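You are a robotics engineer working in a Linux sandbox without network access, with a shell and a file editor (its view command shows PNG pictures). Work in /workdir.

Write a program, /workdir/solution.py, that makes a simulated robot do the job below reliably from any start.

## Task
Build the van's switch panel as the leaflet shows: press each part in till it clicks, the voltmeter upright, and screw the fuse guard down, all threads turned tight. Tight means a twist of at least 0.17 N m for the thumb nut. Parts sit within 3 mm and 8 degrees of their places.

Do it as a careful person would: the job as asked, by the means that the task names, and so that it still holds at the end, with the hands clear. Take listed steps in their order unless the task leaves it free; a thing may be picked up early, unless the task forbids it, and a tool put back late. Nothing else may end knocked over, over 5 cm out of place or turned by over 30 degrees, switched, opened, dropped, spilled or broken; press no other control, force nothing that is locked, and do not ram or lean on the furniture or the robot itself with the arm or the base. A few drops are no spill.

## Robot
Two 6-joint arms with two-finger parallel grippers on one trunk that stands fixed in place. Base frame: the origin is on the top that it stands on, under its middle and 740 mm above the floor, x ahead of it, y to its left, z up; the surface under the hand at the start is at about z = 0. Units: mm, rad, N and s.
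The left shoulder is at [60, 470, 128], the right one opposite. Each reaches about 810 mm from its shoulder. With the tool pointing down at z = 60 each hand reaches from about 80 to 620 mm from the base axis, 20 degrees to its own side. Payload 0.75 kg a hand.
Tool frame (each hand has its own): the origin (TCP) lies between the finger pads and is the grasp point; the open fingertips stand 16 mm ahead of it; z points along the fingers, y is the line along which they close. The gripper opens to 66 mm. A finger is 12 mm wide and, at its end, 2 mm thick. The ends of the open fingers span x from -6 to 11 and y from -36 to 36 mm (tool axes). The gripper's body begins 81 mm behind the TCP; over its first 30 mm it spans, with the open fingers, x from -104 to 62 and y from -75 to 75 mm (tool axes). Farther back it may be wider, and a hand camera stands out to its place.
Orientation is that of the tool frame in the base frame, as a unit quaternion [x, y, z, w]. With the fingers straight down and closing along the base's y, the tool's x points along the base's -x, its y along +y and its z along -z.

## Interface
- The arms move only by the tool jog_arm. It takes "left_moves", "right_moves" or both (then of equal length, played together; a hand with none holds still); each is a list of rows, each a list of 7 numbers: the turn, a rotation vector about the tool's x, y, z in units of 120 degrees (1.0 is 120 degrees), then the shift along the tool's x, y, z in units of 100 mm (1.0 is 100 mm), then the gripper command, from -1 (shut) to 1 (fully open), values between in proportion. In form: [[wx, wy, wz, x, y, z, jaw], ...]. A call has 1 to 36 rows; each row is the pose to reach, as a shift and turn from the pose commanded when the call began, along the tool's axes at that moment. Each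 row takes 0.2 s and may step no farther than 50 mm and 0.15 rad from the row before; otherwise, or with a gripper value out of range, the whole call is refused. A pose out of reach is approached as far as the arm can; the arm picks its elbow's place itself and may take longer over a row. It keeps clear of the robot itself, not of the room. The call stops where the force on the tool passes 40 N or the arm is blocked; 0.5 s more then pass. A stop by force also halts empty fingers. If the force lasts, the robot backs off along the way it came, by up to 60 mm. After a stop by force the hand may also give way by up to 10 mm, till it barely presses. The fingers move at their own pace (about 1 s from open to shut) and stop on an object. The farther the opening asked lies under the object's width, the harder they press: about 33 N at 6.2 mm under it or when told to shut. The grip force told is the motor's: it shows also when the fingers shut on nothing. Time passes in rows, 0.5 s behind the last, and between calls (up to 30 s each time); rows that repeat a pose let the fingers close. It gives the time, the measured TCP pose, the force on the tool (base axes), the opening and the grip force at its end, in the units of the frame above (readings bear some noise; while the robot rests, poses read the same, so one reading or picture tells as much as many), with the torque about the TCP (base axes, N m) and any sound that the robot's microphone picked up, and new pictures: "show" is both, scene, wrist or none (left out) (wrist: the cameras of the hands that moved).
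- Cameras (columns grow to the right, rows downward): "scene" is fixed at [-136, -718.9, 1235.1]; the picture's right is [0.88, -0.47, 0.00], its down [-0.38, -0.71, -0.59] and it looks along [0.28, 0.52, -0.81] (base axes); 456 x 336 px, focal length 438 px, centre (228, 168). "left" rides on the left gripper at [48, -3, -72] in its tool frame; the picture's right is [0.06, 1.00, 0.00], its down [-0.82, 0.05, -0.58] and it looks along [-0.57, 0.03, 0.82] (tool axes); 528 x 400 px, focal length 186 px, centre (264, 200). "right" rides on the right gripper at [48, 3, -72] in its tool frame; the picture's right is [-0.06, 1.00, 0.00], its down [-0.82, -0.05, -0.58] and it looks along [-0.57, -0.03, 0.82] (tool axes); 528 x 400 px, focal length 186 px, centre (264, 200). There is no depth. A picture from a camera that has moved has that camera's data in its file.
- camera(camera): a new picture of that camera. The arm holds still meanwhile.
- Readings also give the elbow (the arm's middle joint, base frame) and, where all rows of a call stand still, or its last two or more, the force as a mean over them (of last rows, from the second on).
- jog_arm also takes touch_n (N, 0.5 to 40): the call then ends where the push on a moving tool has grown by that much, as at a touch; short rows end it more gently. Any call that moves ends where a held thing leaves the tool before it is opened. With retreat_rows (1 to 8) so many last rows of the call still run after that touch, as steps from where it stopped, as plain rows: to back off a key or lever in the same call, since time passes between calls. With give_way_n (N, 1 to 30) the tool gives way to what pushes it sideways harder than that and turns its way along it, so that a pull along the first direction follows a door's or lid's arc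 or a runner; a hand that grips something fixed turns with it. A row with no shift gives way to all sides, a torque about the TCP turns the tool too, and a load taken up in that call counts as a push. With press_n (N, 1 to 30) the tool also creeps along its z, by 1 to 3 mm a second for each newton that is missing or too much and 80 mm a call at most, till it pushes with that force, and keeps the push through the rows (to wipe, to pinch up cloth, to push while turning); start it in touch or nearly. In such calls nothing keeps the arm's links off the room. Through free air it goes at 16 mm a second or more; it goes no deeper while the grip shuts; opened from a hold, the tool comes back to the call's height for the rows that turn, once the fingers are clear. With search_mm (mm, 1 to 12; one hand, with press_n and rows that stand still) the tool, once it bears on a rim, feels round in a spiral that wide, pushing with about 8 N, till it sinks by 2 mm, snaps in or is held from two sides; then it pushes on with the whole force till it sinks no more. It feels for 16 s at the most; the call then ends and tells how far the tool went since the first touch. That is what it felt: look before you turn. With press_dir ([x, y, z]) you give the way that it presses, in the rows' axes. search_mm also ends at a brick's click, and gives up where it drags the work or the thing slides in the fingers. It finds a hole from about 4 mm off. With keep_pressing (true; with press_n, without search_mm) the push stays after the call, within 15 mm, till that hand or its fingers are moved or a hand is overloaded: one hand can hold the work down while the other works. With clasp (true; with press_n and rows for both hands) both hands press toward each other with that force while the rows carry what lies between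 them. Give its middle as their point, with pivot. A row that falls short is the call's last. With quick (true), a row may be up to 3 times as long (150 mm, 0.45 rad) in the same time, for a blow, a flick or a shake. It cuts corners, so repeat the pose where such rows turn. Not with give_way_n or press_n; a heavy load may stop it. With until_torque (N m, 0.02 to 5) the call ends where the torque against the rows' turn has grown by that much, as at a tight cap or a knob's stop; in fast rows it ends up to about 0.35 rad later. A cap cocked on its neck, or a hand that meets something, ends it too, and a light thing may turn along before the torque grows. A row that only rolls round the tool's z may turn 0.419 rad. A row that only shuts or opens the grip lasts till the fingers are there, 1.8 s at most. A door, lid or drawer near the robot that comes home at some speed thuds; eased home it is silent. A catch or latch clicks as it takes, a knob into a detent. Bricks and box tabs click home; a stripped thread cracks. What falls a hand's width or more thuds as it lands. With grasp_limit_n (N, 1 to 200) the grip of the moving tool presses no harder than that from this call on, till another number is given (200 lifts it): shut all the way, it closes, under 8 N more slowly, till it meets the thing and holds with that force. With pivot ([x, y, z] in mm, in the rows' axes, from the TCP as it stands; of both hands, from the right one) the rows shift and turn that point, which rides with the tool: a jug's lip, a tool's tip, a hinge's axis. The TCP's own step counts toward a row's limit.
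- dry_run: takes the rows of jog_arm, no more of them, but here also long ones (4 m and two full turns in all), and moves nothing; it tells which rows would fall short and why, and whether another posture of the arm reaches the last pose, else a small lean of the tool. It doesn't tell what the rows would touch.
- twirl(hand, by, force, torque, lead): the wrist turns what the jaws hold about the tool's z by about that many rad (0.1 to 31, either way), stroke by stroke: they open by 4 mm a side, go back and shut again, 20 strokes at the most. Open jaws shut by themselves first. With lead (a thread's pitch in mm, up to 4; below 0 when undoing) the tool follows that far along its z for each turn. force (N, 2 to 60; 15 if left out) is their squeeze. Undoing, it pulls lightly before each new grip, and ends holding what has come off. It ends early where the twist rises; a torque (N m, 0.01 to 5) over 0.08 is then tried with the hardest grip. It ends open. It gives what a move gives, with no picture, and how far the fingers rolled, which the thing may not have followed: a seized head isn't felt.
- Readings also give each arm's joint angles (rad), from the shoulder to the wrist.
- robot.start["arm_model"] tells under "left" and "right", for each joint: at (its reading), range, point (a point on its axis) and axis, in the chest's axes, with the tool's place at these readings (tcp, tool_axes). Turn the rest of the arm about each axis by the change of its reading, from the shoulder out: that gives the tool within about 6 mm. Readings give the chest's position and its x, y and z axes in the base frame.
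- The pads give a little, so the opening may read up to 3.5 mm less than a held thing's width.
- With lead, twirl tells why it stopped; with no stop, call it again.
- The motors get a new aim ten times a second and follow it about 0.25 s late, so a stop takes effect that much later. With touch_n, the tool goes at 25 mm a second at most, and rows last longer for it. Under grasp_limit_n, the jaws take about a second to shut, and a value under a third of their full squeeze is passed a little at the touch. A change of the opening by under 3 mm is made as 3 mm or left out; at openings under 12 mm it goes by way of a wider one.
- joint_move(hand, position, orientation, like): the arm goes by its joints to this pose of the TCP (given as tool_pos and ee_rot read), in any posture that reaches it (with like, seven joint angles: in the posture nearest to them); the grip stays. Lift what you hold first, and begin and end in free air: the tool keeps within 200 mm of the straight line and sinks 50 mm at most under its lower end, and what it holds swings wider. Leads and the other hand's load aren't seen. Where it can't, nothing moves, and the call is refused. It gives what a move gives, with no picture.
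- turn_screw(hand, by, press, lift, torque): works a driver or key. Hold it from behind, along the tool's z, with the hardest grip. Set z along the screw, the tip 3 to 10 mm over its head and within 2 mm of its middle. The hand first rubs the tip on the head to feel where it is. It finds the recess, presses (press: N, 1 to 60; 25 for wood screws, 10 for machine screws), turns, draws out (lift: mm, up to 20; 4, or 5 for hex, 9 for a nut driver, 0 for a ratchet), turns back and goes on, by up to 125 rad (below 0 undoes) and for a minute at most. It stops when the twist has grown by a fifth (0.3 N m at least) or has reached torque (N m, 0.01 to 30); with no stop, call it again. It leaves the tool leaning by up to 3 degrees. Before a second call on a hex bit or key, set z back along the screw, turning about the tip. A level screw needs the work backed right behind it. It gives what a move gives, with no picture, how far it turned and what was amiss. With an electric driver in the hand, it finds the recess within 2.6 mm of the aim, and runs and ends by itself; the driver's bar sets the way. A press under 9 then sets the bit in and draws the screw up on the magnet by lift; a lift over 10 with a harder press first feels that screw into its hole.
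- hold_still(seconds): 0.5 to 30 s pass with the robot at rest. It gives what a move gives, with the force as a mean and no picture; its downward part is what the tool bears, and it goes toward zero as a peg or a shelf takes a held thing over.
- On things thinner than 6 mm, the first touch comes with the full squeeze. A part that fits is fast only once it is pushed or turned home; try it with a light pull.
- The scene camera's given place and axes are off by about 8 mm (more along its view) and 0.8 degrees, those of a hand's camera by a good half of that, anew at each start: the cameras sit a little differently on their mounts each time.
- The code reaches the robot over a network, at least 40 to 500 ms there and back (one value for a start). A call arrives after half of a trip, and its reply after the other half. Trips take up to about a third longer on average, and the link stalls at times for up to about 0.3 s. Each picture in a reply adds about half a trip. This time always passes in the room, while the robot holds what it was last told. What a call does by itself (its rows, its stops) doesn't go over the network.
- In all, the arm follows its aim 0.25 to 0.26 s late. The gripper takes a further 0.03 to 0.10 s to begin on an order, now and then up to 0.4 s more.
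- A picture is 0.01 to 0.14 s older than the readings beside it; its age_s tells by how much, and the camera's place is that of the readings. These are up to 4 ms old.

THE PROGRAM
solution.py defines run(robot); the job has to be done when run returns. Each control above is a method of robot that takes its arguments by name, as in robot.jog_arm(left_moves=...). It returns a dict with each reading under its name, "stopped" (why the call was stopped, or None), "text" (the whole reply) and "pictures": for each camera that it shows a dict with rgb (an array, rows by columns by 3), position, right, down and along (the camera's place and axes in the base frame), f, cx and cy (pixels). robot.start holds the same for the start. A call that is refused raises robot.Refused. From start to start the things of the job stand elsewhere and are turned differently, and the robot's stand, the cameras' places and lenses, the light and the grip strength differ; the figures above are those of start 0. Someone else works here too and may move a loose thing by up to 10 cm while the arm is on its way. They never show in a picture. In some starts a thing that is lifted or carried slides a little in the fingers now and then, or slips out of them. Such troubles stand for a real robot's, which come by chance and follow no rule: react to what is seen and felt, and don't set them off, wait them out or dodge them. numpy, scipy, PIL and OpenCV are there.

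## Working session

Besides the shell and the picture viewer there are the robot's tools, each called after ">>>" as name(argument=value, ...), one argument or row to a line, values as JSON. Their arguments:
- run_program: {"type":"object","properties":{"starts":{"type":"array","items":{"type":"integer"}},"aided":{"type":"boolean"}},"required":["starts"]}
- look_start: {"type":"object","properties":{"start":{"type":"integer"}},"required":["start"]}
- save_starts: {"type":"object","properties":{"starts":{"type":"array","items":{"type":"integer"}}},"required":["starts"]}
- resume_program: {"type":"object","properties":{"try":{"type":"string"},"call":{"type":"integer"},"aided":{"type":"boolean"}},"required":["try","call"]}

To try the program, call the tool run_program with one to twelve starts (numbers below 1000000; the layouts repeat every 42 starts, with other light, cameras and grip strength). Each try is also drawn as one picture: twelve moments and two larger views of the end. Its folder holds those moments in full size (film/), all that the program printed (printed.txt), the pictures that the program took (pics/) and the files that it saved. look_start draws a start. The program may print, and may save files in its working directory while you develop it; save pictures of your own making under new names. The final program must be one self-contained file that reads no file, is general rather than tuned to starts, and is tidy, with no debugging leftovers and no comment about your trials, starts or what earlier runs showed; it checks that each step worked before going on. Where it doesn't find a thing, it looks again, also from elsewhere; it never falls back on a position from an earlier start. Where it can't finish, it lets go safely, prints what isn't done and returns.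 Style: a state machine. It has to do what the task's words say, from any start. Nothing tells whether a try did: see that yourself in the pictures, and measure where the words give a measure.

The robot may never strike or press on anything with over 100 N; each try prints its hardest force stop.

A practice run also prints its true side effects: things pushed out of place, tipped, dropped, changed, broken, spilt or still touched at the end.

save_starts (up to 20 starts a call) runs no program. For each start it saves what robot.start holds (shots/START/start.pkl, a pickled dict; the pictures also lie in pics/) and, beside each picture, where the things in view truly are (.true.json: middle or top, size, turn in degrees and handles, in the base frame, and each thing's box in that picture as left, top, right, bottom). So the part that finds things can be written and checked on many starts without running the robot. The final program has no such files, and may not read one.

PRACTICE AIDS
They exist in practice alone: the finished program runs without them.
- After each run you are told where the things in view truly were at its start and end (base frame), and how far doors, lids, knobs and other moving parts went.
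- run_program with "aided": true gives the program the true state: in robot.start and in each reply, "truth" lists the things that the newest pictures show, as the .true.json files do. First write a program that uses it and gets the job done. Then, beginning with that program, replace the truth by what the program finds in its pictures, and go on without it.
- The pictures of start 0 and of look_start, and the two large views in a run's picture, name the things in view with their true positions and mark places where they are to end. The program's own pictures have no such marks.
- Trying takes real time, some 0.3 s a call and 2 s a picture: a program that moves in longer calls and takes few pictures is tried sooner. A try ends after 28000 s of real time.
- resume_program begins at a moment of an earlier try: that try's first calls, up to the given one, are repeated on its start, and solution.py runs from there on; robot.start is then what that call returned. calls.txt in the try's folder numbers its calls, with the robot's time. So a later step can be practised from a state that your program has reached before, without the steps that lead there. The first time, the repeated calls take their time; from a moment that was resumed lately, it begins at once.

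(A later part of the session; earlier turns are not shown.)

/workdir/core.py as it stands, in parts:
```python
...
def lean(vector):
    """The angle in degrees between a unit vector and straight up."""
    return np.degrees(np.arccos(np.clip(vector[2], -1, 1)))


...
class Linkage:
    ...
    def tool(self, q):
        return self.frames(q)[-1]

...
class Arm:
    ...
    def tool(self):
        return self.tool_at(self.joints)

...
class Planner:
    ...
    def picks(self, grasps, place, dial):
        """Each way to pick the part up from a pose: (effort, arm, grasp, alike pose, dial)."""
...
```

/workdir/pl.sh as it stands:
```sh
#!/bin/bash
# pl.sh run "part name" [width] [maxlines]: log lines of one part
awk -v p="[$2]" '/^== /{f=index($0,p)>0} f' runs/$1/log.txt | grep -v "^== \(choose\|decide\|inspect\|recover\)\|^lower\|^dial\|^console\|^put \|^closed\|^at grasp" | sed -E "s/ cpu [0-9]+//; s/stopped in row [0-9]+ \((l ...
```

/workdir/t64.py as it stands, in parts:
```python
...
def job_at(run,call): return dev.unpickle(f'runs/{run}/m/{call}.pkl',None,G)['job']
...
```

>>> run_program(
  starts=[71,48,70,47,51,53,54,55,56,57],
  aided=true,
)

```text
start 71: the program ran to its end; ended at 1379 s after 450 calls; force stops 0; side effects: none; picture: runs/030_start71/film.png
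truly, at the start (base frame, mm): fuse guard middle [423.0, -421.0, 18.0], turned 89.0 degrees; rocker module middle [181.0, 354.0, 17.0], turned -172.0 degrees; rocker module middle [409.0, 153.0, 21.0], turned -121.0 degrees; rocker module middle [229.0, -41.0, 21.0], turned 65.0 degrees; rocker module middle [305.0, 179.0, 21.0], turned 81.0 degrees; blade fuse middle [228.0, 26.0, 12.0], turned 95.0 degrees; blade fuse middle [429.0, 243.0, 12.0], turned 107.0 degrees; blade fuse middle [306.0, 249.0, 12.0], turned 170.0 degrees; blade fuse middle [261.0, 140.0, 12.0], turned 16.0 degrees; voltmeter middle [160.0, -154.0, 17.0], turned -76.0 degrees; charging module middle [338.0, -369.0, 26.0], turned -127.0 degrees; outlet module middle [228.0, -290.0, 26.0], turned 141.0 degrees; dimmer knob middle [225.0, -104.0, 17.0], turned 106.0 degrees; thumb nut middle [478.0, -402.0, 11.0], turned -132.0 degrees; thumb nut middle [246.0, -428.0, 16.0], turned -134.0 degrees; switch console middle [340.0, -70.0, 45.0], turned -90.0 degrees
truly, at the end (base frame, mm): fuse guard middle [423.0, -422.0, 18.0], turned 89.0 degrees; rocker module middle [181.0, 353.0, 17.0], turned -172.0 degrees; rocker module middle [409.0, 153.0, 21.0], turned -121.0 degrees; rocker module middle [229.0, -42.0, 21.0], turned 63.0 degrees; rocker module middle [305.0, 179.0, 21.0], turned 81.0 degrees; blade fuse middle [271.0, 38.0, 74.0], turned 90.0 degrees; blade fuse middle [271.0, -1.0, 76.0], turned 92.0 degrees; blade fuse middle [307.0, 248.0, 12.0], turned 170.0 degrees; blade fuse middle [261.0, 140.0, 12.0], turned 16.0 degrees; voltmeter middle [160.0, -154.0, 17.0], turned -76.0 degrees; charging module middle [338.0, -370.0, 26.0], turned -127.0 degrees; outlet module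 middle [228.0, -291.0, 26.0], turned 141.0 degrees; dimmer knob middle [225.0, -105.0, 17.0], turned 106.0 degrees; thumb nut middle [479.0, -402.0, 10.0], turned -130.0 degrees; thumb nut middle [246.0, -429.0, 16.0], turned -134.0 degrees; switch console middle [313.0, -71.0, 55.0], turned -91.0 degrees
red fuse: it did not click home
red fuse: it did not click home
red fuse: the left arm was stopped: stopped in row 33 (left hand): the held thing left the tool; the commanded pose is now the measured one
red fuse: it did not click home
red fuse: it did not click home
red fuse: it does not lie as it did
red fuse: it did not click home
red fuse: the fingers did not close on it
red fuse: the left arm was stopped: stopped in row 19 (left hand): the held thing left the tool; the commanded pose is now the measured one
red fuse: it is not where it was seen

start 48: the program ran to its end; ended at 1097 s after 486 calls; force stops 0; side effects: none; picture: runs/030_start48/film.png
truly, at the start (base frame, mm): fuse guard middle [296.0, -264.0, 18.0], turned -2.0 degrees; rocker module middle [185.0, 229.0, 19.0], turned -171.0 degrees; rocker module middle [436.0, 382.0, 21.0], turned -113.0 degrees; rocker module middle [197.0, 124.0, 21.0], turned -11.0 degrees; rocker module middle [414.0, 315.0, 21.0], turned -165.0 degrees; blade fuse middle [206.0, 341.0, 12.0], turned -166.0 degrees; blade fuse middle [272.0, 245.0, 12.0], turned -104.0 degrees; blade fuse middle [211.0, 381.0, 12.0], turned -165.0 degrees; blade fuse middle [206.0, 301.0, 12.0], turned 23.0 degrees; voltmeter middle [505.0, -298.0, 16.0], turned -98.0 degrees; charging module middle [224.0, -435.0, 26.0], turned -176.0 degrees; outlet module middle [325.0, -483.0, 16.0], turned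 -144.0 degrees; dimmer knob middle [200.0, -77.0, 17.0], turned -79.0 degrees; thumb nut middle [465.0, -382.0, 16.0], turned 117.0 degrees; thumb nut middle [362.0, -376.0, 16.0], turned -34.0 degrees; switch console middle [340.0, -20.0, 45.0], turned -90.0 degrees
truly, at the end (base frame, mm): fuse guard middle [296.0, -264.0, 18.0], turned -2.0 degrees; rocker module middle [184.0, 228.0, 19.0], turned -171.0 degrees; rocker module middle [436.0, 382.0, 21.0], turned -113.0 degrees; rocker module middle [197.0, 123.0, 21.0], turned -10.0 degrees; rocker module middle [415.0, 314.0, 21.0], turned -165.0 degrees; blade fuse middle [293.0, 89.0, 56.0], turned 90.0 degrees; blade fuse middle [293.0, 50.0, 56.0], turned -92.0 degrees; blade fuse middle [293.0, 11.0, 56.0], turned 90.0 degrees; blade fuse middle [293.0, -29.0, 56.0], turned 90.0 degrees; voltmeter middle [505.0, -298.0, 16.0], turned -98.0 degrees; charging module middle [224.0, -435.0, 26.0], turned -176.0 degrees; outlet module middle [325.0, -483.0, 16.0], turned -144.0 degrees; dimmer knob middle [200.0, -77.0, 17.0], turned -79.0 degrees; thumb nut middle [465.0, -382.0, 16.0], turned 117.0 degrees; thumb nut middle [362.0, -376.0, 16.0], turned -34.0 degrees; orange t-shirt middle [398.0, -757.0, 32.0], its own corners (two of the hem, then the upper outer ends) [[337.0, -761.0, 2.0], [390.0, -755.0, 1.0], [431.0, -858.0, 1.0], [347.0, -682.0, 1.0]], the middle of its top edge [481.0, -766.0, 3.0], 18% lying open
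orange fuse: it does not lie as it did
orange fuse: it is not where it was seen
red fuse: it did not click home
red fuse: it did not click home
red fuse: it did not click home
red fuse: it did not click home
The panel is built.

start 70: the program ran to its end; ended at 1325 s after 468 calls; force stops 0; side effects: none; picture: runs/030_start70/film.png
truly, at the start (base frame, mm): fuse guard middle [479.0, -440.0, 17.0], turned -2.0 degrees; rocker module middle [181.0, 89.0, 18.0], turned -167.0 degrees; rocker module middle [291.0, 330.0, 21.0], turned -28.0 degrees; rocker module middle [432.0, 164.0, 21.0], turned -153.0 degrees; rocker module middle [291.0, 119.0, 21.0], turned -101.0 degrees; blade fuse middle [413.0, 321.0, 12.0], turned 175.0 degrees; blade fuse middle [484.0, 169.0, 3.0], turned -125.0 degrees; blade fuse middle [364.0, 183.0, 12.0], turned 162.0 degrees; blade fuse middle [243.0, 122.0, 12.0], turned 24.0 degrees; voltmeter middle [261.0, -429.0, 26.0], turned 31.0 degrees; charging module middle [320.0, -311.0, 26.0], turned 0.0 degrees; outlet module middle [439.0, -320.0, 26.0], turned -17.0 degrees; dimmer knob middle [195.0, -183.0, 17.0], turned 70.0 degrees; thumb nut middle [241.0, -335.0, 16.0], turned 115.0 degrees; thumb nut middle [226.0, -483.0, 16.0], turned -151.0 degrees; switch console middle [340.0, -70.0, 45.0], turned -90.0 degrees
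truly, at the end (base frame, mm): fuse guard middle [479.0, -440.0, 17.0], turned -2.0 degrees; rocker module middle [180.0, 88.0, 17.0], turned -166.0 degrees; rocker module middle [291.0, 330.0, 21.0], turned -28.0 degrees; rocker module middle [431.0, 166.0, 21.0], turned -148.0 degrees; rocker module middle [291.0, 119.0, 21.0], turned -101.0 degrees; blade fuse middle [294.0, 38.0, 56.0], turned 90.0 degrees; blade fuse middle [294.0, -1.0, 56.0], turned 91.0 degrees; blade fuse middle [294.0, -40.0, 56.0], turned 90.0 degrees; blade fuse middle [294.0, -79.0, 59.0], turned 92.0 degrees; charging module middle [320.0, -311.0, 26.0], turned 0.0 degrees; outlet module middle [439.0, -320.0, 26.0], turned -17.0 degrees; dimmer knob middle [195.0, -183.0, 17.0], turned 70.0 degrees; thumb nut middle [241.0, -335.0, 16.0], turned 115.0 degrees; switch console middle [340.0, -70.0, 45.0], turned -90.0 degrees; switch kit board middle [330.0, -70.0, 11.0], turned -90.0 degrees; switch panel leaflet middle [612.0, -88.0, 133.0], turned -90.0 degrees
blue fuse: it did not click home
blue fuse: it did not click home

start 47: the program ran to its end; ended at 1024 s after 378 calls; force stops 0; side effects: none; picture: runs/030_start47/film.png
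truly, at the start (base frame, mm): fuse guard middle [405.0, -330.0, 18.0], turned -88.0 degrees; rocker module middle [440.0, 375.0, 21.0], turned 75.0 degrees; rocker module middle [198.0, 70.0, 21.0], turned -4.0 degrees; rocker module middle [177.0, 266.0, 17.0], turned 162.0 degrees; rocker module middle [420.0, 217.0, 21.0], turned 18.0 degrees; blade fuse middle [240.0, 348.0, 12.0], turned 57.0 degrees; blade fuse middle [296.0, 185.0, 12.0], turned -64.0 degrees; blade fuse middle [245.0, 69.0, 12.0], turned -42.0 degrees; blade fuse middle [191.0, 198.0, 12.0], turned 108.0 degrees; voltmeter middle [489.0, -342.0, 16.0], turned -77.0 degrees; charging module middle [336.0, -419.0, 26.0], turned 77.0 degrees; outlet module middle [238.0, -284.0, 26.0], turned 39.0 degrees; dimmer knob middle [313.0, -274.0, 17.0], turned -175.0 degrees; thumb nut middle [464.0, -278.0, 16.0], turned -87.0 degrees; thumb nut middle [195.0, -432.0, 16.0], turned 123.0 degrees; switch console middle [340.0, -20.0, 45.0], turned -90.0 degrees
truly, at the end (base frame, mm): fuse guard middle [405.0, -330.0, 18.0], turned -88.0 degrees; rocker module middle [440.0, 375.0, 21.0], turned 75.0 degrees; rocker module middle [198.0, 70.0, 21.0], turned -4.0 degrees; rocker module middle [177.0, 266.0, 17.0], turned 162.0 degrees; rocker module middle [420.0, 217.0, 21.0], turned 18.0 degrees; blade fuse middle [294.0, 88.0, 56.0], turned 90.0 degrees; blade fuse middle [294.0, 49.0, 56.0], turned 90.0 degrees; blade fuse middle [294.0, 10.0, 56.0], turned 90.0 degrees; blade fuse middle [294.0, -29.0, 56.0], turned 90.0 degrees; voltmeter middle [489.0, -342.0, 16.0], turned -77.0 degrees; charging module middle [336.0, -419.0, 26.0], turned 77.0 degrees; outlet module middle [238.0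, -284.0, 26.0], turned 39.0 degrees; dimmer knob middle [313.0, -274.0, 17.0], turned -175.0 degrees; thumb nut middle [464.0, -278.0, 16.0], turned -87.0 degrees; thumb nut middle [195.0, -432.0, 16.0], turned 123.0 degrees; orange t-shirt middle [399.0, -757.0, 32.0], its own corners (two of the hem, then the upper outer ends) [[337.0, -761.0, 2.0], [390.0, -755.0, 1.0], [432.0, -858.0, 1.0], [348.0, -682.0, 1.0]], the middle of its top edge [481.0, -766.0, 3.0], 18% lying open
brown fuse: it did not click home
The panel is built.

start 51: the program ran to its end; ended at 1335 s after 453 calls; force stops 0; side effects: none; picture: runs/030_start51/film.png
truly, at the start (base frame, mm): fuse guard middle [456.0, -403.0, 18.0], turned 106.0 degrees; rocker module middle [376.0, 308.0, 21.0], turned 3.0 degrees; rocker module middle [297.0, 343.0, 21.0], turned -22.0 degrees; rocker module middle [394.0, 399.0, 21.0], turned -106.0 degrees; rocker module middle [251.0, 194.0, 21.0], turned -138.0 degrees; blade fuse middle [253.0, 290.0, 12.0], turned -118.0 degrees; blade fuse middle [234.0, 364.0, 12.0], turned 60.0 degrees; blade fuse middle [347.0, 405.0, 12.0], turned -16.0 degrees; voltmeter middle [379.0, -290.0, 26.0], turned -114.0 degrees; charging module middle [221.0, -422.0, 26.0], turned 53.0 degrees; outlet module middle [206.0, -258.0, 26.0], turned -18.0 degrees; dimmer knob middle [206.0, -85.0, 17.0], turned 21.0 degrees; thumb nut middle [315.0, -262.0, 16.0], turned 171.0 degrees; thumb nut middle [351.0, -434.0, 16.0], turned -166.0 degrees; switch console middle [340.0, -20.0, 45.0], turned -90.0 degrees; switch kit board middle [330.0, -20.0, 11.0], turned -90.0 degrees
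truly, at the end (base frame, mm): fuse guard middle [456.0, -403.0, 18.0], turned 106.0 degrees; rocker module middle [376.0, 308.0, 21.0], turned 3.0 degrees; rocker module middle [297.0, 342.0, 21.0], turned -22.0 degrees; rocker module middle [394.0, 399.0, 21.0], turned -106.0 degrees; rocker module middle [252.0, 194.0, 21.0], turned -138.0 degrees; blade fuse middle [301.0, 86.0, 65.0], turned 88.0 degrees; voltmeter middle [379.0, -290.0, 26.0], turned -114.0 degrees; charging module middle [221.0, -422.0, 26.0], turned 53.0 degrees; outlet module middle [206.0, -258.0, 26.0], turned -18.0 degrees; dimmer knob middle [206.0, -85.0, 17.0], turned 21.0 degrees; thumb nut middle [315.0, -262.0, 16.0], turned 171.0 degrees; thumb nut middle [351.0, -434.0, 16.0], turned -166.0 degrees; switch console middle [338.0, -10.0, 49.0], turned -89.0 degrees; switch kit board middle [330.0, -20.0, 11.0], turned -90.0 degrees; switch panel leaflet middle [592.0, 11.0, 133.0], turned -89.0 degrees; orange t-shirt middle [398.0, -757.0, 32.0], its own corners (two of the hem, then the upper outer ends) [[337.0, -761.0, 2.0], [390.0, -755.0, 1.0], [431.0, -858.0, 1.0], [347.0, -682.0, 1.0]], the middle of its top edge [481.0, -766.0, 3.0], 18% lying open
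truly, parts that move: label printer cover turns from 0 (shut) to 110 (open) degrees: -0 at the start, -0 to -0 on the way, -0 at the end
orange fuse: it did not click home
orange fuse: it did not click home
orange fuse: the left arm was stopped: stopped in row 36 (left hand): the held thing left the tool; the commanded pose is now the measured one
orange fuse: it does not lie as it did
orange fuse: it is not where it was seen
orange fuse: it did not click home
orange fuse: it is not where it was seen
orange fuse: it is not where it was seen

start 53: the program ran to its end; ended at 813 s after 324 calls; force stops 0; side effects: none; picture: runs/030_start53/film.png
truly, at the start (base frame, mm): fuse guard middle [398.0, -305.0, 18.0], turned 82.0 degrees; rocker module middle [421.0, 236.0, 21.0], turned -141.0 degrees; rocker module middle [201.0, 370.0, 21.0], turned -85.0 degrees; rocker module middle [295.0, 365.0, 21.0], turned -154.0 degrees; rocker module middle [231.0, 70.0, 21.0], turned -38.0 degrees; blade fuse middle [184.0, 322.0, 8.0], turned 7.0 degrees; blade fuse middle [220.0, 457.0, 3.0], turned -162.0 degrees; blade fuse middle [264.0, 319.0, 12.0], turned -93.0 degrees; voltmeter middle [153.0, -350.0, 16.0], turned -94.0 degrees; charging module middle [298.0, -424.0, 26.0], turned -110.0 degrees; outlet module middle [322.0, -326.0, 26.0], turned -169.0 degrees; dimmer knob middle [491.0, -315.0, 12.0], turned 94.0 degrees; thumb nut middle [199.0, -258.0, 16.0], turned -91.0 degrees; thumb nut middle [184.0, -78.0, 12.0], turned 143.0 degrees; switch console middle [340.0, -20.0, 45.0], turned -90.0 degrees; switch kit board middle [330.0, -20.0, 11.0], turned -90.0 degrees
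truly, at the end (base frame, mm): fuse guard middle [398.0, -305.0, 18.0], turned 82.0 degrees; rocker module middle [201.0, 370.0, 21.0], turned -85.0 degrees; rocker module middle [296.0, 365.0, 21.0], turned -154.0 degrees; rocker module middle [231.0, 70.0, 21.0], turned -38.0 degrees; blade fuse middle [294.0, 88.0, 56.0], turned 90.0 degrees; blade fuse middle [294.0, 49.0, 56.0], turned 90.0 degrees; blade fuse middle [294.0, 10.0, 56.0], turned 91.0 degrees; blade fuse middle [294.0, -29.0, 56.0], turned 90.0 degrees; voltmeter middle [153.0, -350.0, 16.0], turned -94.0 degrees; charging module middle [298.0, -424.0, 26.0], turned -110.0 degrees; outlet module middle [322.0, -326.0, 26.0], turned -169.0 degrees; dimmer knob middle [491.0, -315.0, 12.0], turned 94.0 degrees; thumb nut middle [199.0, -258.0, 16.0], turned -91.0 degrees; thumb nut middle [184.0, -78.0, 12.0], turned 144.0 degrees; orange t-shirt middle [398.0, -757.0, 32.0], its own corners (two of the hem, then the upper outer ends) [[337.0, -761.0, 2.0], [390.0, -755.0, 1.0], [431.0, -858.0, 1.0], [347.0, -682.0, 1.0]], the middle of its top edge [481.0, -766.0, 3.0], 18% lying open
truly, parts that move: label printer cover turns from 0 (shut) to 110 (open) degrees: -0 at the start, -0 to -0 on the way, -0 at the end
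The panel is built.

start 54: the program ran to its end; ended at 969 s after 344 calls; force stops 0; side effects: none; picture: runs/030_start54/film.png
truly, at the start (base frame, mm): fuse guard middle [478.0, -352.0, 17.0], turned 38.0 degrees; rocker module middle [284.0, 215.0, 21.0], turned -80.0 degrees; rocker module middle [426.0, 385.0, 21.0], turned -35.0 degrees; rocker module middle [391.0, 301.0, 21.0], turned -27.0 degrees; rocker module middle [244.0, 354.0, 21.0], turned 96.0 degrees; blade fuse middle [467.0, 220.0, 12.0], turned 13.0 degrees; blade fuse middle [300.0, 329.0, 12.0], turned -74.0 degrees; blade fuse middle [436.0, 301.0, 12.0], turned 78.0 degrees; voltmeter middle [277.0, -445.0, 26.0], turned -147.0 degrees; charging module middle [193.0, -131.0, 26.0], turned 10.0 degrees; outlet module middle [198.0, -299.0, 26.0], turned 171.0 degrees; dimmer knob middle [233.0, 18.0, 17.0], turned 115.0 degrees; thumb nut middle [287.0, -296.0, 16.0], turned 96.0 degrees; thumb nut middle [358.0, -421.0, 16.0], turned -90.0 degrees; switch console middle [340.0, -20.0, 45.0], turned -90.0 degrees; switch kit board middle [330.0, -20.0, 11.0], turned -90.0 degrees
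truly, at the end (base frame, mm): fuse guard middle [478.0, -352.0, 17.0], turned 38.0 degrees; rocker module middle [284.0, 215.0, 21.0], turned -80.0 degrees; rocker module middle [426.0, 385.0, 21.0], turned -35.0 degrees; rocker module middle [391.0, 301.0, 21.0], turned -27.0 degrees; rocker module middle [244.0, 354.0, 21.0], turned 96.0 degrees; blade fuse middle [294.0, 88.0, 56.0], turned 90.0 degrees; blade fuse middle [294.0, 49.0, 56.0], turned 88.0 degrees; blade fuse middle [294.0, 10.0, 56.0], turned 90.0 degrees; blade fuse middle [294.0, -29.0, 56.0], turned 91.0 degrees; voltmeter middle [277.0, -445.0, 26.0], turned -147.0 degrees; charging module middle [193.0, -131.0, 26.0], turned 10.0 degrees; outlet module middle [198.0, -299.0, 26.0], turned 171.0 degrees; dimmer knob middle [233.0, 18.0, 17.0], turned 115.0 degrees; thumb nut middle [287.0, -296.0, 16.0], turned 96.0 degrees; thumb nut middle [358.0, -421.0, 16.0], turned -90.0 degrees; orange t-shirt middle [398.0, -757.0, 32.0], its own corners (two of the hem, then the upper outer ends) [[337.0, -761.0, 2.0], [390.0, -755.0, 1.0], [431.0, -858.0, 1.0], [347.0, -682.0, 1.0]], the middle of its top edge [481.0, -766.0, 3.0], 18% lying open
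The panel is built.

start 55: the program ran to its end; ended at 941 s after 330 calls; force stops 0; side effects: none; picture: runs/030_start55/film.png
truly, at the start (base frame, mm): fuse guard middle [405.0, -330.0, 18.0], turned -88.0 degrees; rocker module middle [404.0, 273.0, 21.0], turned 0.0 degrees; rocker module middle [205.0, 186.0, 21.0], turned -33.0 degrees; rocker module middle [389.0, 336.0, 21.0], turned 53.0 degrees; blade fuse middle [315.0, 287.0, 12.0], turned -99.0 degrees; blade fuse middle [214.0, 9.0, 12.0], turned 173.0 degrees; blade fuse middle [251.0, 262.0, 12.0], turned -133.0 degrees; blade fuse middle [230.0, 104.0, 12.0], turned -146.0 degrees; voltmeter middle [258.0, -482.0, 16.0], turned 0.0 degrees; charging module middle [199.0, -182.0, 26.0], turned -54.0 degrees; outlet module middle [312.0, -242.0, 26.0], turned -124.0 degrees; dimmer knob middle [452.0, -252.0, 17.0], turned 142.0 degrees; thumb nut middle [255.0, -368.0, 16.0], turned -30.0 degrees; thumb nut middle [350.0, -428.0, 16.0], turned -114.0 degrees
truly, at the end (base frame, mm): fuse guard middle [405.0, -330.0, 18.0], turned -88.0 degrees; rocker module middle [205.0, 185.0, 21.0], turned -32.0 degrees; blade fuse middle [294.0, 88.0, 56.0], turned 90.0 degrees; blade fuse middle [294.0, 49.0, 56.0], turned 90.0 degrees; blade fuse middle [294.0, 10.0, 56.0], turned 90.0 degrees; blade fuse middle [294.0, -29.0, 56.0], turned 90.0 degrees; voltmeter middle [258.0, -482.0, 16.0], turned 0.0 degrees; charging module middle [199.0, -182.0, 26.0], turned -54.0 degrees; outlet module middle [312.0, -242.0, 26.0], turned -124.0 degrees; dimmer knob middle [452.0, -252.0, 17.0], turned 142.0 degrees; thumb nut middle [255.0, -368.0, 16.0], turned -30.0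 degrees; thumb nut middle [350.0, -428.0, 16.0], turned -114.0 degrees; orange t-shirt middle [398.0, -757.0, 32.0], its own corners (two of the hem, then the upper outer ends) [[337.0, -761.0, 2.0], [390.0, -755.0, 1.0], [431.0, -858.0, 1.0], [347.0, -682.0, 1.0]], the middle of its top edge [481.0, -766.0, 3.0], 18% lying open
brown fuse: it did not click home
The panel is built.

start 56: the program ran to its end; ended at 948 s after 356 calls; force stops 1, the hardest at 510 N; side effects: none; picture: runs/030_start56/film.png
truly, at the start (base frame, mm): fuse guard middle [405.0, -330.0, 18.0], turned -88.0 degrees; rocker module middle [184.0, 281.0, 19.0], turned 172.0 degrees; rocker module middle [432.0, 401.0, 21.0], turned -15.0 degrees; rocker module middle [299.0, 381.0, 21.0], turned -148.0 degrees; rocker module middle [435.0, 249.0, 21.0], turned -136.0 degrees; blade fuse middle [376.0, 242.0, 12.0], turned 109.0 degrees; blade fuse middle [236.0, 176.0, 12.0], turned 3.0 degrees; blade fuse middle [231.0, 402.0, 12.0], turned -25.0 degrees; blade fuse middle [238.0, 133.0, 12.0], turned 77.0 degrees; voltmeter middle [287.0, -271.0, 26.0], turned 31.0 degrees; charging module middle [321.0, -344.0, 26.0], turned 25.0 degrees; outlet module middle [330.0, -406.0, 26.0], turned 11.0 degrees; dimmer knob middle [181.0, -288.0, 13.0], turned -163.0 degrees; thumb nut middle [459.0, -338.0, 16.0], turned 141.0 degrees; thumb nut middle [231.0, -111.0, 16.0], turned -58.0 degrees; switch console middle [340.0, -20.0, 45.0], turned -90.0 degrees
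truly, at the end (base frame, mm): fuse guard middle [405.0, -330.0, 18.0], turned -88.0 degrees; rocker module middle [183.0, 281.0, 17.0], turned -180.0 degrees; rocker module middle [432.0, 401.0, 21.0], turned -15.0 degrees; rocker module middle [300.0, 381.0, 21.0], turned -148.0 degrees; rocker module middle [435.0, 249.0, 21.0], turned -136.0 degrees; blade fuse middle [294.0, 88.0, 56.0], turned 90.0 degrees; blade fuse middle [294.0, 49.0, 56.0], turned 90.0 degrees; blade fuse middle [294.0, 10.0, 56.0], turned 90.0 degrees; blade fuse middle [294.0, -29.0, 56.0], turned 89.0 degrees; voltmeter middle [287.0, -271.0, 26.0], turned 31.0 degrees; charging module middle [321.0, -344.0, 26.0], turned 25.0 degrees; outlet module middle [330.0, -406.0, 26.0], turned 11.0 degrees; dimmer knob middle [181.0, -288.0, 13.0], turned -163.0 degrees; thumb nut middle [459.0, -338.0, 16.0], turned 141.0 degrees; thumb nut middle [231.0, -111.0, 16.0], turned -58.0 degrees; orange t-shirt middle [398.0, -757.0, 32.0], its own corners (two of the hem, then the upper outer ends) [[337.0, -761.0, 2.0], [390.0, -755.0, 1.0], [431.0, -858.0, 1.0], [347.0, -682.0, 1.0]], the middle of its top edge [481.0, -766.0, 3.0], 18% lying open
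blue fuse: the left arm was stopped: stopped in row 1 (left hand): the force on the tool passed its limit at 510 N (the readings are from after the stop); the commanded pose is now the measured one
The panel is built.

start 57: the program ran to its end; ended at 1009 s after 365 calls; force stops 0; side effects: none; picture: runs/030_start57/film.png
truly, at the start (base frame, mm): fuse guard middle [405.0, -330.0, 18.0], turned -88.0 degrees; rocker module middle [448.0, 295.0, 21.0], turned -57.0 degrees; rocker module middle [196.0, 120.0, 21.0], turned -86.0 degrees; rocker module middle [296.0, 190.0, 21.0], turned 30.0 degrees; rocker module middle [205.0, 251.0, 21.0], turned 54.0 degrees; blade fuse middle [440.0, 367.0, 12.0], turned 83.0 degrees; blade fuse middle [212.0, -36.0, 12.0], turned -157.0 degrees; blade fuse middle [219.0, 78.0, 12.0], turned -177.0 degrees; blade fuse middle [310.0, 269.0, 12.0], turned 44.0 degrees; voltmeter middle [209.0, -411.0, 26.0], turned 38.0 degrees; charging module middle [340.0, -482.0, 16.0], turned -13.0 degrees; outlet module middle [297.0, -323.0, 26.0], turned -34.0 degrees; dimmer knob middle [480.0, -368.0, 13.0], turned 153.0 degrees; thumb nut middle [462.0, -305.0, 16.0], turned -92.0 degrees; thumb nut middle [221.0, -169.0, 16.0], turned -60.0 degrees
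truly, at the end (base frame, mm): fuse guard middle [405.0, -330.0, 18.0], turned -88.0 degrees; rocker module middle [448.0, 295.0, 21.0], turned -57.0 degrees; rocker module middle [196.0, 120.0, 21.0], turned -86.0 degrees; rocker module middle [296.0, 190.0, 21.0], turned 30.0 degrees; rocker module middle [205.0, 251.0, 21.0], turned 54.0 degrees; blade fuse middle [294.0, 88.0, 56.0], turned 90.0 degrees; blade fuse middle [294.0, 49.0, 56.0], turned 90.0 degrees; blade fuse middle [294.0, 9.0, 56.0], turned 90.0 degrees; blade fuse middle [294.0, -29.0, 56.0], turned 90.0 degrees; voltmeter middle [209.0, -411.0, 26.0], turned 38.0 degrees; charging module middle [340.0, -482.0, 16.0], turned -13.0 degrees; outlet module middle [297.0, -323.0, 26.0], turned -34.0 degrees; dimmer knob middle [480.0, -368.0, 13.0], turned 153.0 degrees; thumb nut middle [462.0, -305.0, 16.0], turned -92.0 degrees; thumb nut middle [221.0, -169.0, 16.0], turned -60.0 degrees; orange t-shirt middle [398.0, -757.0, 32.0], its own corners (two of the hem, then the upper outer ends) [[337.0, -761.0, 2.0], [390.0, -755.0, 1.0], [431.0, -858.0, 1.0], [347.0, -682.0, 1.0]], the middle of its top edge [481.0, -766.0, 3.0], 18% lying open
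orange fuse: it did not click home
red fuse: it did not click home
brown fuse: the left arm was stopped: stopped in row 17 (left hand): the held thing left the tool; the commanded pose is now the measured one
brown fuse: it did not click home
The panel is built.
```

```bash
cd /workdir
python3 fu.py 030; ./pl.sh 030_start56 "blue fuse" 170 30
```

```text
47 ora c88 e(-0.5,-0.6,0.4) L(-0.1,0.5,6.2|-0,1,4) z62t17 P(-1.0,0.1,20N) OK 
47 red c163 e(-0.5,-0.2,-0.5) L(0.8,-0.2,7.1|1,-2,2) H(1.5,-0.9,5.5|3,3,10) z61t8 P(-0.9,-0.9,16N) OK 
47 bro c239 e(-0.4,-0.3,-0.6) L(0.0,-0.1,6.3|-0,-0,5) z62t14 P(1.0,2.6,24N) z59t1 P(-0.6,-0.0,12N) OK 
47 blu c340 e(0.1,-0.5,0.5) L(0.4,-1.4,5.5|-1,0,3) H(-0.0,-0.3,1.1|2,-4,16) z58t2 P(-1.8,0.3,16N) OK 
48 ora c80 e(0.1,0.1,-0.1) L(0.1,-0.0,6.5|-2,0,3) H(0.3,0.4,2.2|2,-3,16) z58t1 P(0.7,0.2,16N) OK 
48 red c134 e(-0.0,0.1,-0.5) L(-0.4,-0.5,7.3|-3,0,2) z62t21 P(3.1,3.0,20N) z59t2 P(-0.2,2.6,24N) z59t1 pick 
48 red c213 e(-0.5,0.8,-0.2) L(1.2,-0.9,5.1|0,2,10) z61t13 P(1.1,2.9,24N) z59t1 P(0.7,2.9,22N) z59t1 pick 
48 red c296 e(-0.9,0.9,0.0) L(0.1,-0.7,5.1|-1,0,6) z61t16 P(1.1,-0.0,20N) OK 
48 bro c376 e(-0.8,1.1,-0.7) L(-0.4,0.8,8.3|-0,-1,1) H(0.1,0.3,2.2|-1,3,15) z59t1 P(1.3,0.1,12N) OK 
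48 blu c450 e(-0.9,1.1,-0.7) L(0.3,0.1,6.8|-2,1,4) z62t15 P(-0.2,0.1,20N) OK 
51 ora c64 e(-0.0,0.1,-0.4) L(-0.1,-1.0,6.2|-2,3,1) z62t20 P(0.3,2.5,20N) z59t1 P(-0.2,2.1,24N) z59t1 pick 
51 ora c146 z68t18 pick 
51 ora c164 e(-0.8,0.3,5.9) L(0.8,-0.6,8.4|-1,2,8) z66t79 z66t79 pick z66t79 z66t79 pick 
51 ora c210 e(-0.2,0.9,1.1) L(-0.8,-0.2,9.1|-6,1,6) z67t90 z67t90 pick z12t90 pick z12t90 pick 
51 ora c287 e(0.0,0.0,0.0) L(2.8,-0.8,11.6|-3,4,17) z68t13 z68t13 pick 
51 ora c317 e(-0.9,0.6,6.1) L(1.4,0.2,3.6|0,1,4) z69t18 P(-2.0,11.0,10N) z67t5 pick 
51 ora c367 e(0.0,0.0,0.0) L(3.1,-1.1,15.0|-5,10,26) z65t99 z65t99 z65t99 
53 ora c86 e(-0.5,-0.6,0.2) L(-0.4,-0.8,6.6|0,0,4) z62t20 P(-1.1,0.3,16N) OK 
53 red c159 e(-0.1,-0.3,0.1) L(-0.5,-0.6,6.7|-2,3,3) H(-0.3,-0.9,3.7|-1,0,15) z59t1 P(-0.3,0.2,12N) OK 
53 bro c210 e(-0.1,-0.4,0.2) L(0.5,-0.2,6.2|-2,4,3) z62t13 P(-0.5,0.2,20N) OK 
53 blu c285 e(0.2,-0.4,0.4) L(-0.1,-0.6,6.5|2,-5,1) H(-0.0,-0.7,2.3|-0,0,16) z59t1 P(-0.3,0.5,16N) OK 
54 ora c84 e(0.1,-0.0,-0.1) L(-1.2,-0.5,5.8|-2,-0,6) H(-1.1,0.3,3.9|2,-2,12) z60t4 P(-0.7,0.1,24N) OK 
54 red c161 e(0.4,0.1,-0.2) L(0.9,-0.8,7.2|-2,0,4) z62t17 P(0.9,-0.1,16N) OK 
54 bro c231 e(0.1,0.2,-0.2) L(-0.2,-0.4,7.4|-1,0,2) H(-0.1,-0.7,3.4|-1,0,18) z59t1 P(-0.9,-0.0,20N) OK 
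54 blu c304 e(0.0,0.2,-0.2) L(-0.3,-0.6,5.7|-2,4,3) z62t10 P(-0.1,-0.2,22N) OK 
55 ora c60 e(-0.5,-0.0,0.4) L(0.2,-0.5,6.4|-3,3,3) z61t4 P(0.0,0.4,16N) OK 
55 red c113 e(-0.6,-1.7,0.8) L(-0.2,-1.0,6.1|-3,0,4) H(-0.3,-1.0,4.2|-2,1,20) z60t0 P(-1.4,0.8,16N) OK 
55 bro c188 e(0.1,-1.2,1.2) L(0.1,-0.4,4.1|-3,2,5) z62t15 P(-0.7,3.4,22N) z59t1 P(0.0,0.5,20N) OK 
55 blu c291 e(0.1,-1.2,1.2) L(0.1,-0.0,4.8|-1,4,2) H(-0.1,-0.6,1.8|0,1,18) z59t1 P(-0.8,0.9,20N) OK 
56 ora c65 e(-0.6,-0.5,0.5) L(-0.0,-0.9,9.6|-2,1,7) H(-0.3,-0.8,6.8|-1,0,20) z59t5 P(-0.3,-0.1,16N) OK 
56 red c144 e(-0.0,-0.8,0.3) L(0.2,1.1,5.0|-4,5,7) z61t19 P(-0.3,0.2,16N) OK 
56 bro c221 e(-0.1,-0.7,0.8) L(-0.0,-0.0,6.5|-2,1,3) H(-0.1,-0.1,4.7|2,-3,12) z61t0 P(-1.0,0.3,8N) OK 
56 blu c318 e(0.5,-0.9,0.9) L(-1.5,-1.4,8.5|-0,2,-0) z61t15 P(1.4,0.5,24N) OK 
57 ora c65 e(0.2,-0.3,-0.2) L(-0.0,-0.8,5.2|-3,1,5) z62t4 P(0.5,2.6,24N) z59t1 P(0.3,0.1,26N) OK 
57 red c137 e(0.0,-0.7,-1.3) L(-0.2,0.1,8.8|-1,-1,4) H(0.3,0.5,6.6|-0,-4,17) z60t7 P(0.2,2.1,26N) z59t1 P(1.1,-0.2,20N) OK 
57 bro c236 e(0.2,0.2,-0.8) L(1.0,0.1,6.8|0,-1,4) z62t15 P(0.1,2.7,20N) z59t1 P(-0.3,2.4,26N) OK 
57 blu c333 e(0.1,0.2,-0.9) L(0.5,0.0,8.6|-1,-0,4) H(0.6,0.3,4.8|0,0,18) z59t4 P(0.4,-0.5,16N) OK 
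70 ora c63 e(-0.1,-0.1,0.1) L(-0.9,-1.3,6.1|-2,1,3) H(-0.7,-0.6,5.2|3,-4,11) z61t15 P(-0.2,0.5,20N) OK 
70 red c234 e(-0.0,0.2,0.1) L(0.4,-0.2,6.9|-1,1,2) z62t16 P(-0.3,0.3,20N) OK 
70 bro c336 e(0.3,0.8,0.7) L(-0.1,0.9,6.2|-3,-1,3) H(0.1,-0.5,4.1|4,5,9) z60t1 P(0.6,0.8,8N) OK 
70 blu c408 e(-0.1,0.8,0.5) L(0.0,0.2,7.4|-0,0,3) z63t19 P(0.2,3.3,20N) z59t0 P(-0.4,3.3,24N) 
71 ora c83 e(-0.3,-0.4,0.4) L(-0.2,0.2,5.8|-1,2,5) z62t14 P(-0.5,-0.0,20N) OK 
71 red c150 e(0.1,-0.4,0.4) L(-0.3,-1.0,6.1|0,1,4) H(-0.0,0.2,1.2|1,-4,15) z56t0 P(0.2,-0.2,30N) z56t0 P(-0.7,-0.1,32N) z56t0 pick 
71 red c244 z64t5 P(0.1,7.1,20N) z63t4 P(-1.0,7.2,26N) z63t4 pick 
71 red c314 e(0.0,0.0,0.0) L(-1.1,0.8,9.5|-7,11,10) H(-1.2,0.5,8.9|-6,9,22) z65t7 z65t7 pick z65t7 P(-0.4,8.3,26N) z64t4 pick pick 
71 red c415 z76t10 
== locate 255 t 697.7 view 75
close v75 q 0.69 [-102.8 151.6 11.7] [0.0 -0.7 -0.4] 91 truth [-102. 153. 12.] yaw 77.0 tilt 90
== pick 260 t 720.1 view 78
plan 6.7 left tilt 90 lean 0 True 10.0
pre v78 q 0.74 [-103.3 151.8 11.4] [-0.5 0.2 -0.0] truth [-102. 153. 12.] yaw 77.0 tilt 90
SETBACK the left arm was stopped: the force on the tool passed its limit at 510 N (the readings are from after the stop)
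== locate 275 t 759.0 view 79
close v79 q 0.74 [-103.4 154. 11.7] [-0.1 2.2 0.2] 92 truth [-103. 155. 12.] yaw 97.0 tilt 90
== pick 280 t 779.7 view 82
plan 6.8 left tilt 98 lean 7 True 10.0
pre v82 q 0.75 [-103.2 154. 11.6] [0.1 -0.0 0.1] truth [-103. 155. 12.] yaw 97.0 tilt 90
hand v83 q 0.72 [-103.5 152.5 41.2] [-0. -0. -0. 0.0 0.0 -0.0] 17.9 truth [-103. 153. 41.] yaw 97.0 tilt 90
decide 5.9 [-112. 120. 11.45] 7.5
== put_down 290 t 803.9 view 84
hand v84 q 0.73 [-112.2 120.3 31.] [-0. -0. -0. 0.0 0.0 -0.0] 17.9 truth [-111. 121. 31.] yaw -90.0 tilt 90
== locate 298 t 831.5 view 85
close v85 q 0.75 [-112.1 120. 12.] [0.8 -0.2 0.5] 91 truth [-112. 121. 12.] yaw -90.0 tilt 90
== pick 303 t 851.5 view 88
plan 2.9 left tilt 37 lean 53 True 10.0
pre v88 q 0.62 [-111.5 119.2 11.9] [0.5 -0.7 0.4] truth [-112. 121. 12.] yaw -90.0 tilt 90
hand v89 q 0.61 [-112.4 118. 39.6] [0. 0. 0. 0.0 0.0 -0.0] 17.9 truth [-113. 119. 39.] yaw -90.0 tilt 90
decide 1.0 [-46. -9. 55.7] 37.165434676754124
== insert 318 t 878.0 view 90
hand v90 q 0.50 [-45.3 -9.4 66.9] [-0. 0. 0. 0.0 -0.1 0.0] 17.9 truth [-46. -9. 68.] yaw 91.0 tilt 0
seat v91 q 0.61 [-46. -8.2 58.1] [-0. 0.1 -0.0 0.8 0. 2.3] truth [-47. -9. 61.] yaw 88.0 tilt 15
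== press 333 t 907.9 view 92
push 0.0 [0.43 1.9 7.0] [-0.0 2.2] [0. 0.] [2.7 -5.1 1.6] []
push 0.0 [0.19 2.1 7.0] [-0.0 2.2] [0. 0.] [0.5 -1.2 1.3] []
push 4.0 [-0.06 -1.9 6.0] [-0.0 1.4] [0. 0.] [-1. 2.4 5.1] []
push 4.0 [-1.86 1.7 6.4] [-0.0 1.4] [0. 1.7] [0.4 -4.2 3.] []
```

```bash
cd /workdir && awk '/== pick \[blue fuse\] call 260/{f=1} f{print; if(++n>9)exit}' runs/030_start56/log.txt | cut -c1-220; sed -n 260,272p runs/030_start56/calls.txt; ls runs/030_start56/m | sort -n | awk '$1+0>255&&$1+0<280'; cat > q.py <<'EOF'
from t64 import *
import os
for c in (260,271,272):
    try: j=job_at('030_start56',c)
    except IndexError: continue
    a=j.arm; print(c,a.joints,a.aim,a.force,a.opening,a.jaw,a.tool[:3,3],lean(-a.tool[:3,2]),a.tips,j.part.picks[-1:] )
EOF
python3 q.py; ./pl.sh 030_start71 "red fuse" 150 60 | awk '/== insert 150/{f=1} f' | head -14; ./pl.sh 030_start51 "orange fuse" 150 70 | grep -v "^push" | sed -n 8,26p
```

```text
== pick [blue fuse] call 260 t 720.1 cpu 106 view 78
plan 6.7 left tilt 90 lean 0 True 10.0
pre v78 q 0.74 [-103.3  151.8   11.4] [-0.56  0.21 -0.02] truth [-102.  153.   12.] yaw 77.0 tilt 90
at grasp 0.9 [ 0.3  -0.54  0.69] [-0.7  1.1 -0.2]
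SETBACK the left arm was stopped: stopped in row 1 (left hand): the force on the tool passed its limit at 510 N (the readings are from after the stop); the commanded pose is now the measured one
== recover [blue fuse] call 272 t 754.5 cpu 116 view 79
== choose [blue fuse] call 275 t 759.0 cpu 116 view 79
== locate [blue fuse] call 275 t 759.0 cpu 116 view 79
close v79 q 0.74 [-103.4  154.    11.7] [-0.15  2.25  0.28] 92 truth [-103.  155.   12.] yaw 97.0 tilt 90
== pick [blue fuse] call 280 t 779.7 cpu 118 view 82
260 720.1 s jog_arm
261 732.2 s jog_arm
262 740.4 s jog_arm
263 744.3 s jog_arm
264 744.5 s camera
265 745.9 s jog_arm
266 747.0 s jog_arm
267 748.2 s jog_arm
268 749.3 s jog_arm
269 750.5 s jog_arm
270 752.4 s jog_arm
271 753.5 s jog_arm
272 754.5 s jog_arm
260.pkl
272.pkl
275.pkl
260 [ 1.25  0.34  1.7  -0.19  1.32  1.34] [ 1.26  0.33  1.69 -0.2   1.32  1.35] [-0.7  1.6  0.1] 66.1 1.0 [-120.14  136.9    63.47] 17.762993699732537 [-120.69  141.19   47.77] []
272 [ 1.1   0.08  1.81  0.06  0.97 -2.28] [ 1.1   0.08  1.81  0.06  0.97 -2.28] [ 0.1 -0.1  0.8] 17.1 -1.0 [-94.21 109.12 131.76] 15.292553855632187 [-89.56 104.66 116.82] [array([[   0.98,   -0.21,   -0.  , -101.9 ],
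       [  -0.21,   -0.98,   -0.  ,  151.45],
       [  -0.  ,    0.  ,   -1.  ,   25.53],
       [   0.  ,    0.  ,    0.  ,    1.  ]])]
== insert 150 t 572.0 view 62
hand v62 q 0.54 [-43.8 69.6 70.4] [0. -0. -0. 0.1 -0.6 0.1] 17.7 truth [-44. 70. 70.] yaw 90.0 tilt 0
held v63 q 0.58 [-45.8 68.8 57.3] [0. 0. 0. 0.0 -0.1 0.0] 17.7 truth [-46. 69. 56.] yaw 90.0 tilt 0
seat v64 q 0.65 [-46.5 68.7 58.2] [-0.0 -0. 0. -0.2 0.4 2.4] truth [-46. 69. 56.] yaw 90.0 tilt 0
== press 168 t 609.6 view 65
push 0.0 [-0.47 -0.9 6.1] [-0.6 -0.3] [0. 0.] [2. -4.4 -0.3] []
push 0.0 [-0.56 -0.9 6.2] [-0.6 -0.3] [0. 0.] [1.2 -3. 0.6] []
push 4.0 [-0.08 -0.6 4.1] [-0.4 -0.2] [0. 0.] [0.9 -2.7 0.5] []
push 4.0 [-0.11 0.6 0.2] [-0.4 -0.2] [0. 0.] [-1.6 2.5 8.9] []
push 4.0 [-0.1 0.34 0.4] [-0.4 -0.2] [0. 0.] [1.3 -0.1 1.2] []
push 8.0 [-0.17 0.2 0.1] [-0.2 -0.1] [0. 0.] [1.8 -0.2 6.7] []
push 12.0 [-0.3 0.63 0.1] [-0. -0.] [0. 0.] [1.1 -2.1 9.7] []
push 16.0 [0.01 0.2 -0.0] [-0. -0.] [0. 0.] [-2.4 5.4 19.4] []
push 20.0 [0.11 0.2 -0.0] [-0. -0.] [0. 0.] [-0.8 -0.4 17.6] []
== insert 64 t 303.4 view 45
hand v45 q 0.43 [-46.3 109.4 67.] [0. -0. -0. 0.0 0.0 -0.0] 17.8 truth [-46. 109. 67.] yaw 91.0 tilt 3
seat v46 q 0.54 [-46. 110.6 60.8] [0.0 0.3 0.0 2.6 0. 5.0] truth [-46. 110. 62.] yaw 91.0 tilt 20
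== press 81 t 332.2 view 47
SETBACK it did not click home
== locate 105 t 368.2 view 47
close v47 q 0.52 [-45.7 107.9 58.2] [0.2 -2.7 -2.5] 1 truth [-46. 107. 59.] yaw 91.0 tilt 1
== press 109 t 386.4 view 50
SETBACK it did not click home
== locate 130 t 418.0 view 50
close v50 q 0.54 [-46.2 107.8 58.1] [-0.4 -0.1 -0.1] 1 truth [-46. 108. 59.] yaw 91.0 tilt 1
== pick 134 t 437.3 view 53
plan 0.0 left tilt 0 lean 2 True 10.0
pre v53 q 0.49 [-45.8 106.1 58.1] [0.5 -1.4 0.1] truth [-46. 108. 59.] yaw 91.0 tilt 1
hand v54 q 0.47 [-47.7 104.6 79.5] [0. -0. 0. -0.0 0. 0.] 17.8 truth [-47. 104. 80.] yaw 90.0 tilt 2
decide 0.0 [-46. 108. 55.7] 0.10357632001272693
== insert 146 t 460.3 view 55
SETBACK the left arm was stopped: the held thing left the tool
== locate 151 t 475.9 view 55
```

```bash
cd /workdir
awk '/== insert \[red fuse\] call 150/{f=1} f{print; if(++n>8)exit}' runs/030_start71/log.txt | cut -c1-160 | tail -5; head -3 runs/030_start56/calls.txt; cat > solution.py <<'EOF'
import numpy as np
def run(robot):
    s=robot.start; print({k:v for k,v in s.items() if k.startswith('left_') or k=='t'})
    r=robot.camera(camera='left'); print(list(r))
    r=robot.camera(camera='scene')
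    r=robot.jog_arm(left_moves=[[0,0,0,0,0,0,-1]]*2,show='both'); print(r['text'][:900])
EOF
```

```text
lower 5.3 [-0.14 -0.59  6.85] [-1.4 -0.9  3.5]
lower 4.1 [-0.34 -0.97  6.07] [0.1 0.6 4.2]
lower -1 [-0.01  0.16  1.25] [ 0.6 -3.9 15.2] []
held v63 q 0.58 [-45.8  68.8  57.3] [ 0.    0.    0.    0.05 -0.11  0.03] 17.7 truth [-46.  69.  56.] yaw 90.0 tilt 0
== inspect [red fuse] call 167 t 609.6 cpu 96 view 64
1 2.6 s joint_move
2 4.1 s joint_move
3 8.1 s jog_arm
```

>>> resume_program(
  try="030_start56",
  call=271,
  aided=true,
)

```text
start 56: the program ran to its end; ended at 756 s after 3 calls; force stops 0; side effects: sp fuse4 is still touched; picture: runs/031_start56/film.png
truly, at the start (base frame, mm): fuse guard middle [405.0, -330.0, 18.0], turned -88.0 degrees; rocker module middle [184.0, 281.0, 19.0], turned 172.0 degrees; rocker module middle [432.0, 401.0, 21.0], turned -15.0 degrees; rocker module middle [299.0, 381.0, 21.0], turned -148.0 degrees; rocker module middle [435.0, 249.0, 21.0], turned -136.0 degrees; blade fuse middle [376.0, 242.0, 12.0], turned 109.0 degrees; blade fuse middle [236.0, 176.0, 12.0], turned 3.0 degrees; blade fuse middle [231.0, 402.0, 12.0], turned -25.0 degrees; blade fuse middle [238.0, 133.0, 12.0], turned 77.0 degrees; voltmeter middle [287.0, -271.0, 26.0], turned 31.0 degrees; charging module middle [321.0, -344.0, 26.0], turned 25.0 degrees; outlet module middle [330.0, -406.0, 26.0], turned 11.0 degrees; dimmer knob middle [181.0, -288.0, 13.0], turned -163.0 degrees; thumb nut middle [459.0, -338.0, 16.0], turned 141.0 degrees; thumb nut middle [231.0, -111.0, 16.0], turned -58.0 degrees; switch console middle [340.0, -20.0, 45.0], turned -90.0 degrees
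truly, at the end (base frame, mm): fuse guard middle [405.0, -330.0, 18.0], turned -88.0 degrees; rocker module middle [183.0, 281.0, 17.0], turned -180.0 degrees; rocker module middle [432.0, 401.0, 21.0], turned -15.0 degrees; rocker module middle [299.0, 381.0, 21.0], turned -148.0 degrees; rocker module middle [435.0, 249.0, 21.0], turned -136.0 degrees; blade fuse middle [238.0, 131.0, 12.0], turned 78.0 degrees; voltmeter middle [287.0, -271.0, 26.0], turned 31.0 degrees; charging module middle [321.0, -344.0, 26.0], turned 25.0 degrees; outlet module middle [330.0, -406.0, 26.0], turned 11.0 degrees; dimmer knob middle [181.0, -288.0, 13.0], turned -163.0 degrees; thumb nut middle [459.0, -338.0, 16.0], turned 141.0 degrees; thumb nut middle [231.0, -111.0, 16.0], turned -58.0 degrees; switch kit board middle [330.0, -20.0, 11.0], turned -90.0 degrees; switch console middle [340.0, -20.0, 45.0], turned -90.0 degrees; switch panel leaflet middle [600.0, -32.0, 133.0], turned -90.0 degrees; orange t-shirt middle [398.0, -757.0, 32.0], its own corners (two of the hem, then the upper outer ends) [[337.0, -761.0, 2.0], [390.0, -755.0, 1.0], [431.0, -858.0, 1.0], [347.0, -682.0, 1.0]], the middle of its top edge [481.0, -766.0, 3.0], 18% lying open
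{'t': 753.5, 'left_tool_pos': [236.7, 129.0, 28.7], 'left_ee_rot': [0.995, -0.094, -0.013, 0.015], 'left_ft_force': [-0.2, 1.3, 0.0], 'left_moment': [-0.03, 0.03, -0.04], 'left_opening': 29.1, 'left_grip_force': 0.0, 'left_joint angles': [1.073, 0.269, 0.0, 1.918, 0.044, 0.946, -2.283], 'left_elbow': [124.9, 349.9, 401.9]}
['stopped', 'text', 'taken', 'truth', 'pictures']
t: 755.4
left_tool_pos: [237.2, 127.7, 28.9]
left_ee_rot: [0.995, -0.094, -0.011, 0.016]
left_ft_force: [-0.1, 0.7, -0.2]
left_mean force: [-0.13, 0.87, 0.26]
left_moment: [0.01, 0.0, -0.05]
left_opening: 17.9
left_grip_force: 32.8
left_joint angles: [1.075, 0.269, 0.0, 1.916, 0.044, 0.941, -2.281]
left_elbow: [125.0, 350.1, 401.1]
right_tool_pos: [228.8, -424.7, 229.4]
right_ee_rot: [0.008, 1.0, -0.02, 0.008]
right_ft_force: [0.4, -0.2, 0.0]
right_mean force: [-0.07, 0.01, 0.01]
right_moment: [-0.01, 0.0, 0.02]
right_opening: 66.1
right_grip_force: 0.0
right_joint angles: [0.311, -0.616, 0.0, 2.115, -0.042, 1.642, 0.323]
right_elbow: [-59.1, -508.1, 407.1]
left joints allow a turn about the tool's z of: [0.698, -5.236]
chest position: [0.1, 0.0, 127.7]
chest axes: [[1.0, 0.0, 0.0], [0.0, 1.0, 0.0], [0.0, 0.0, 1.0]]
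```

```bash
cd /workdir && cat > solution.py <<'EOF'
import numpy as np
def run(robot):
    r=robot.jog_arm(left_moves=[[0,0,0,0,0,0,-1]]*2,show='both'); print(r['text'][:500])
EOF
sed -n 163,169p runs/030_start71/calls.txt
```

```text
163 602.5 s camera
164 604.2 s jog_arm
165 605.9 s jog_arm
166 608.4 s jog_arm
167 609.6 s joint_move
168 610.1 s camera
169 615.9 s jog_arm
```

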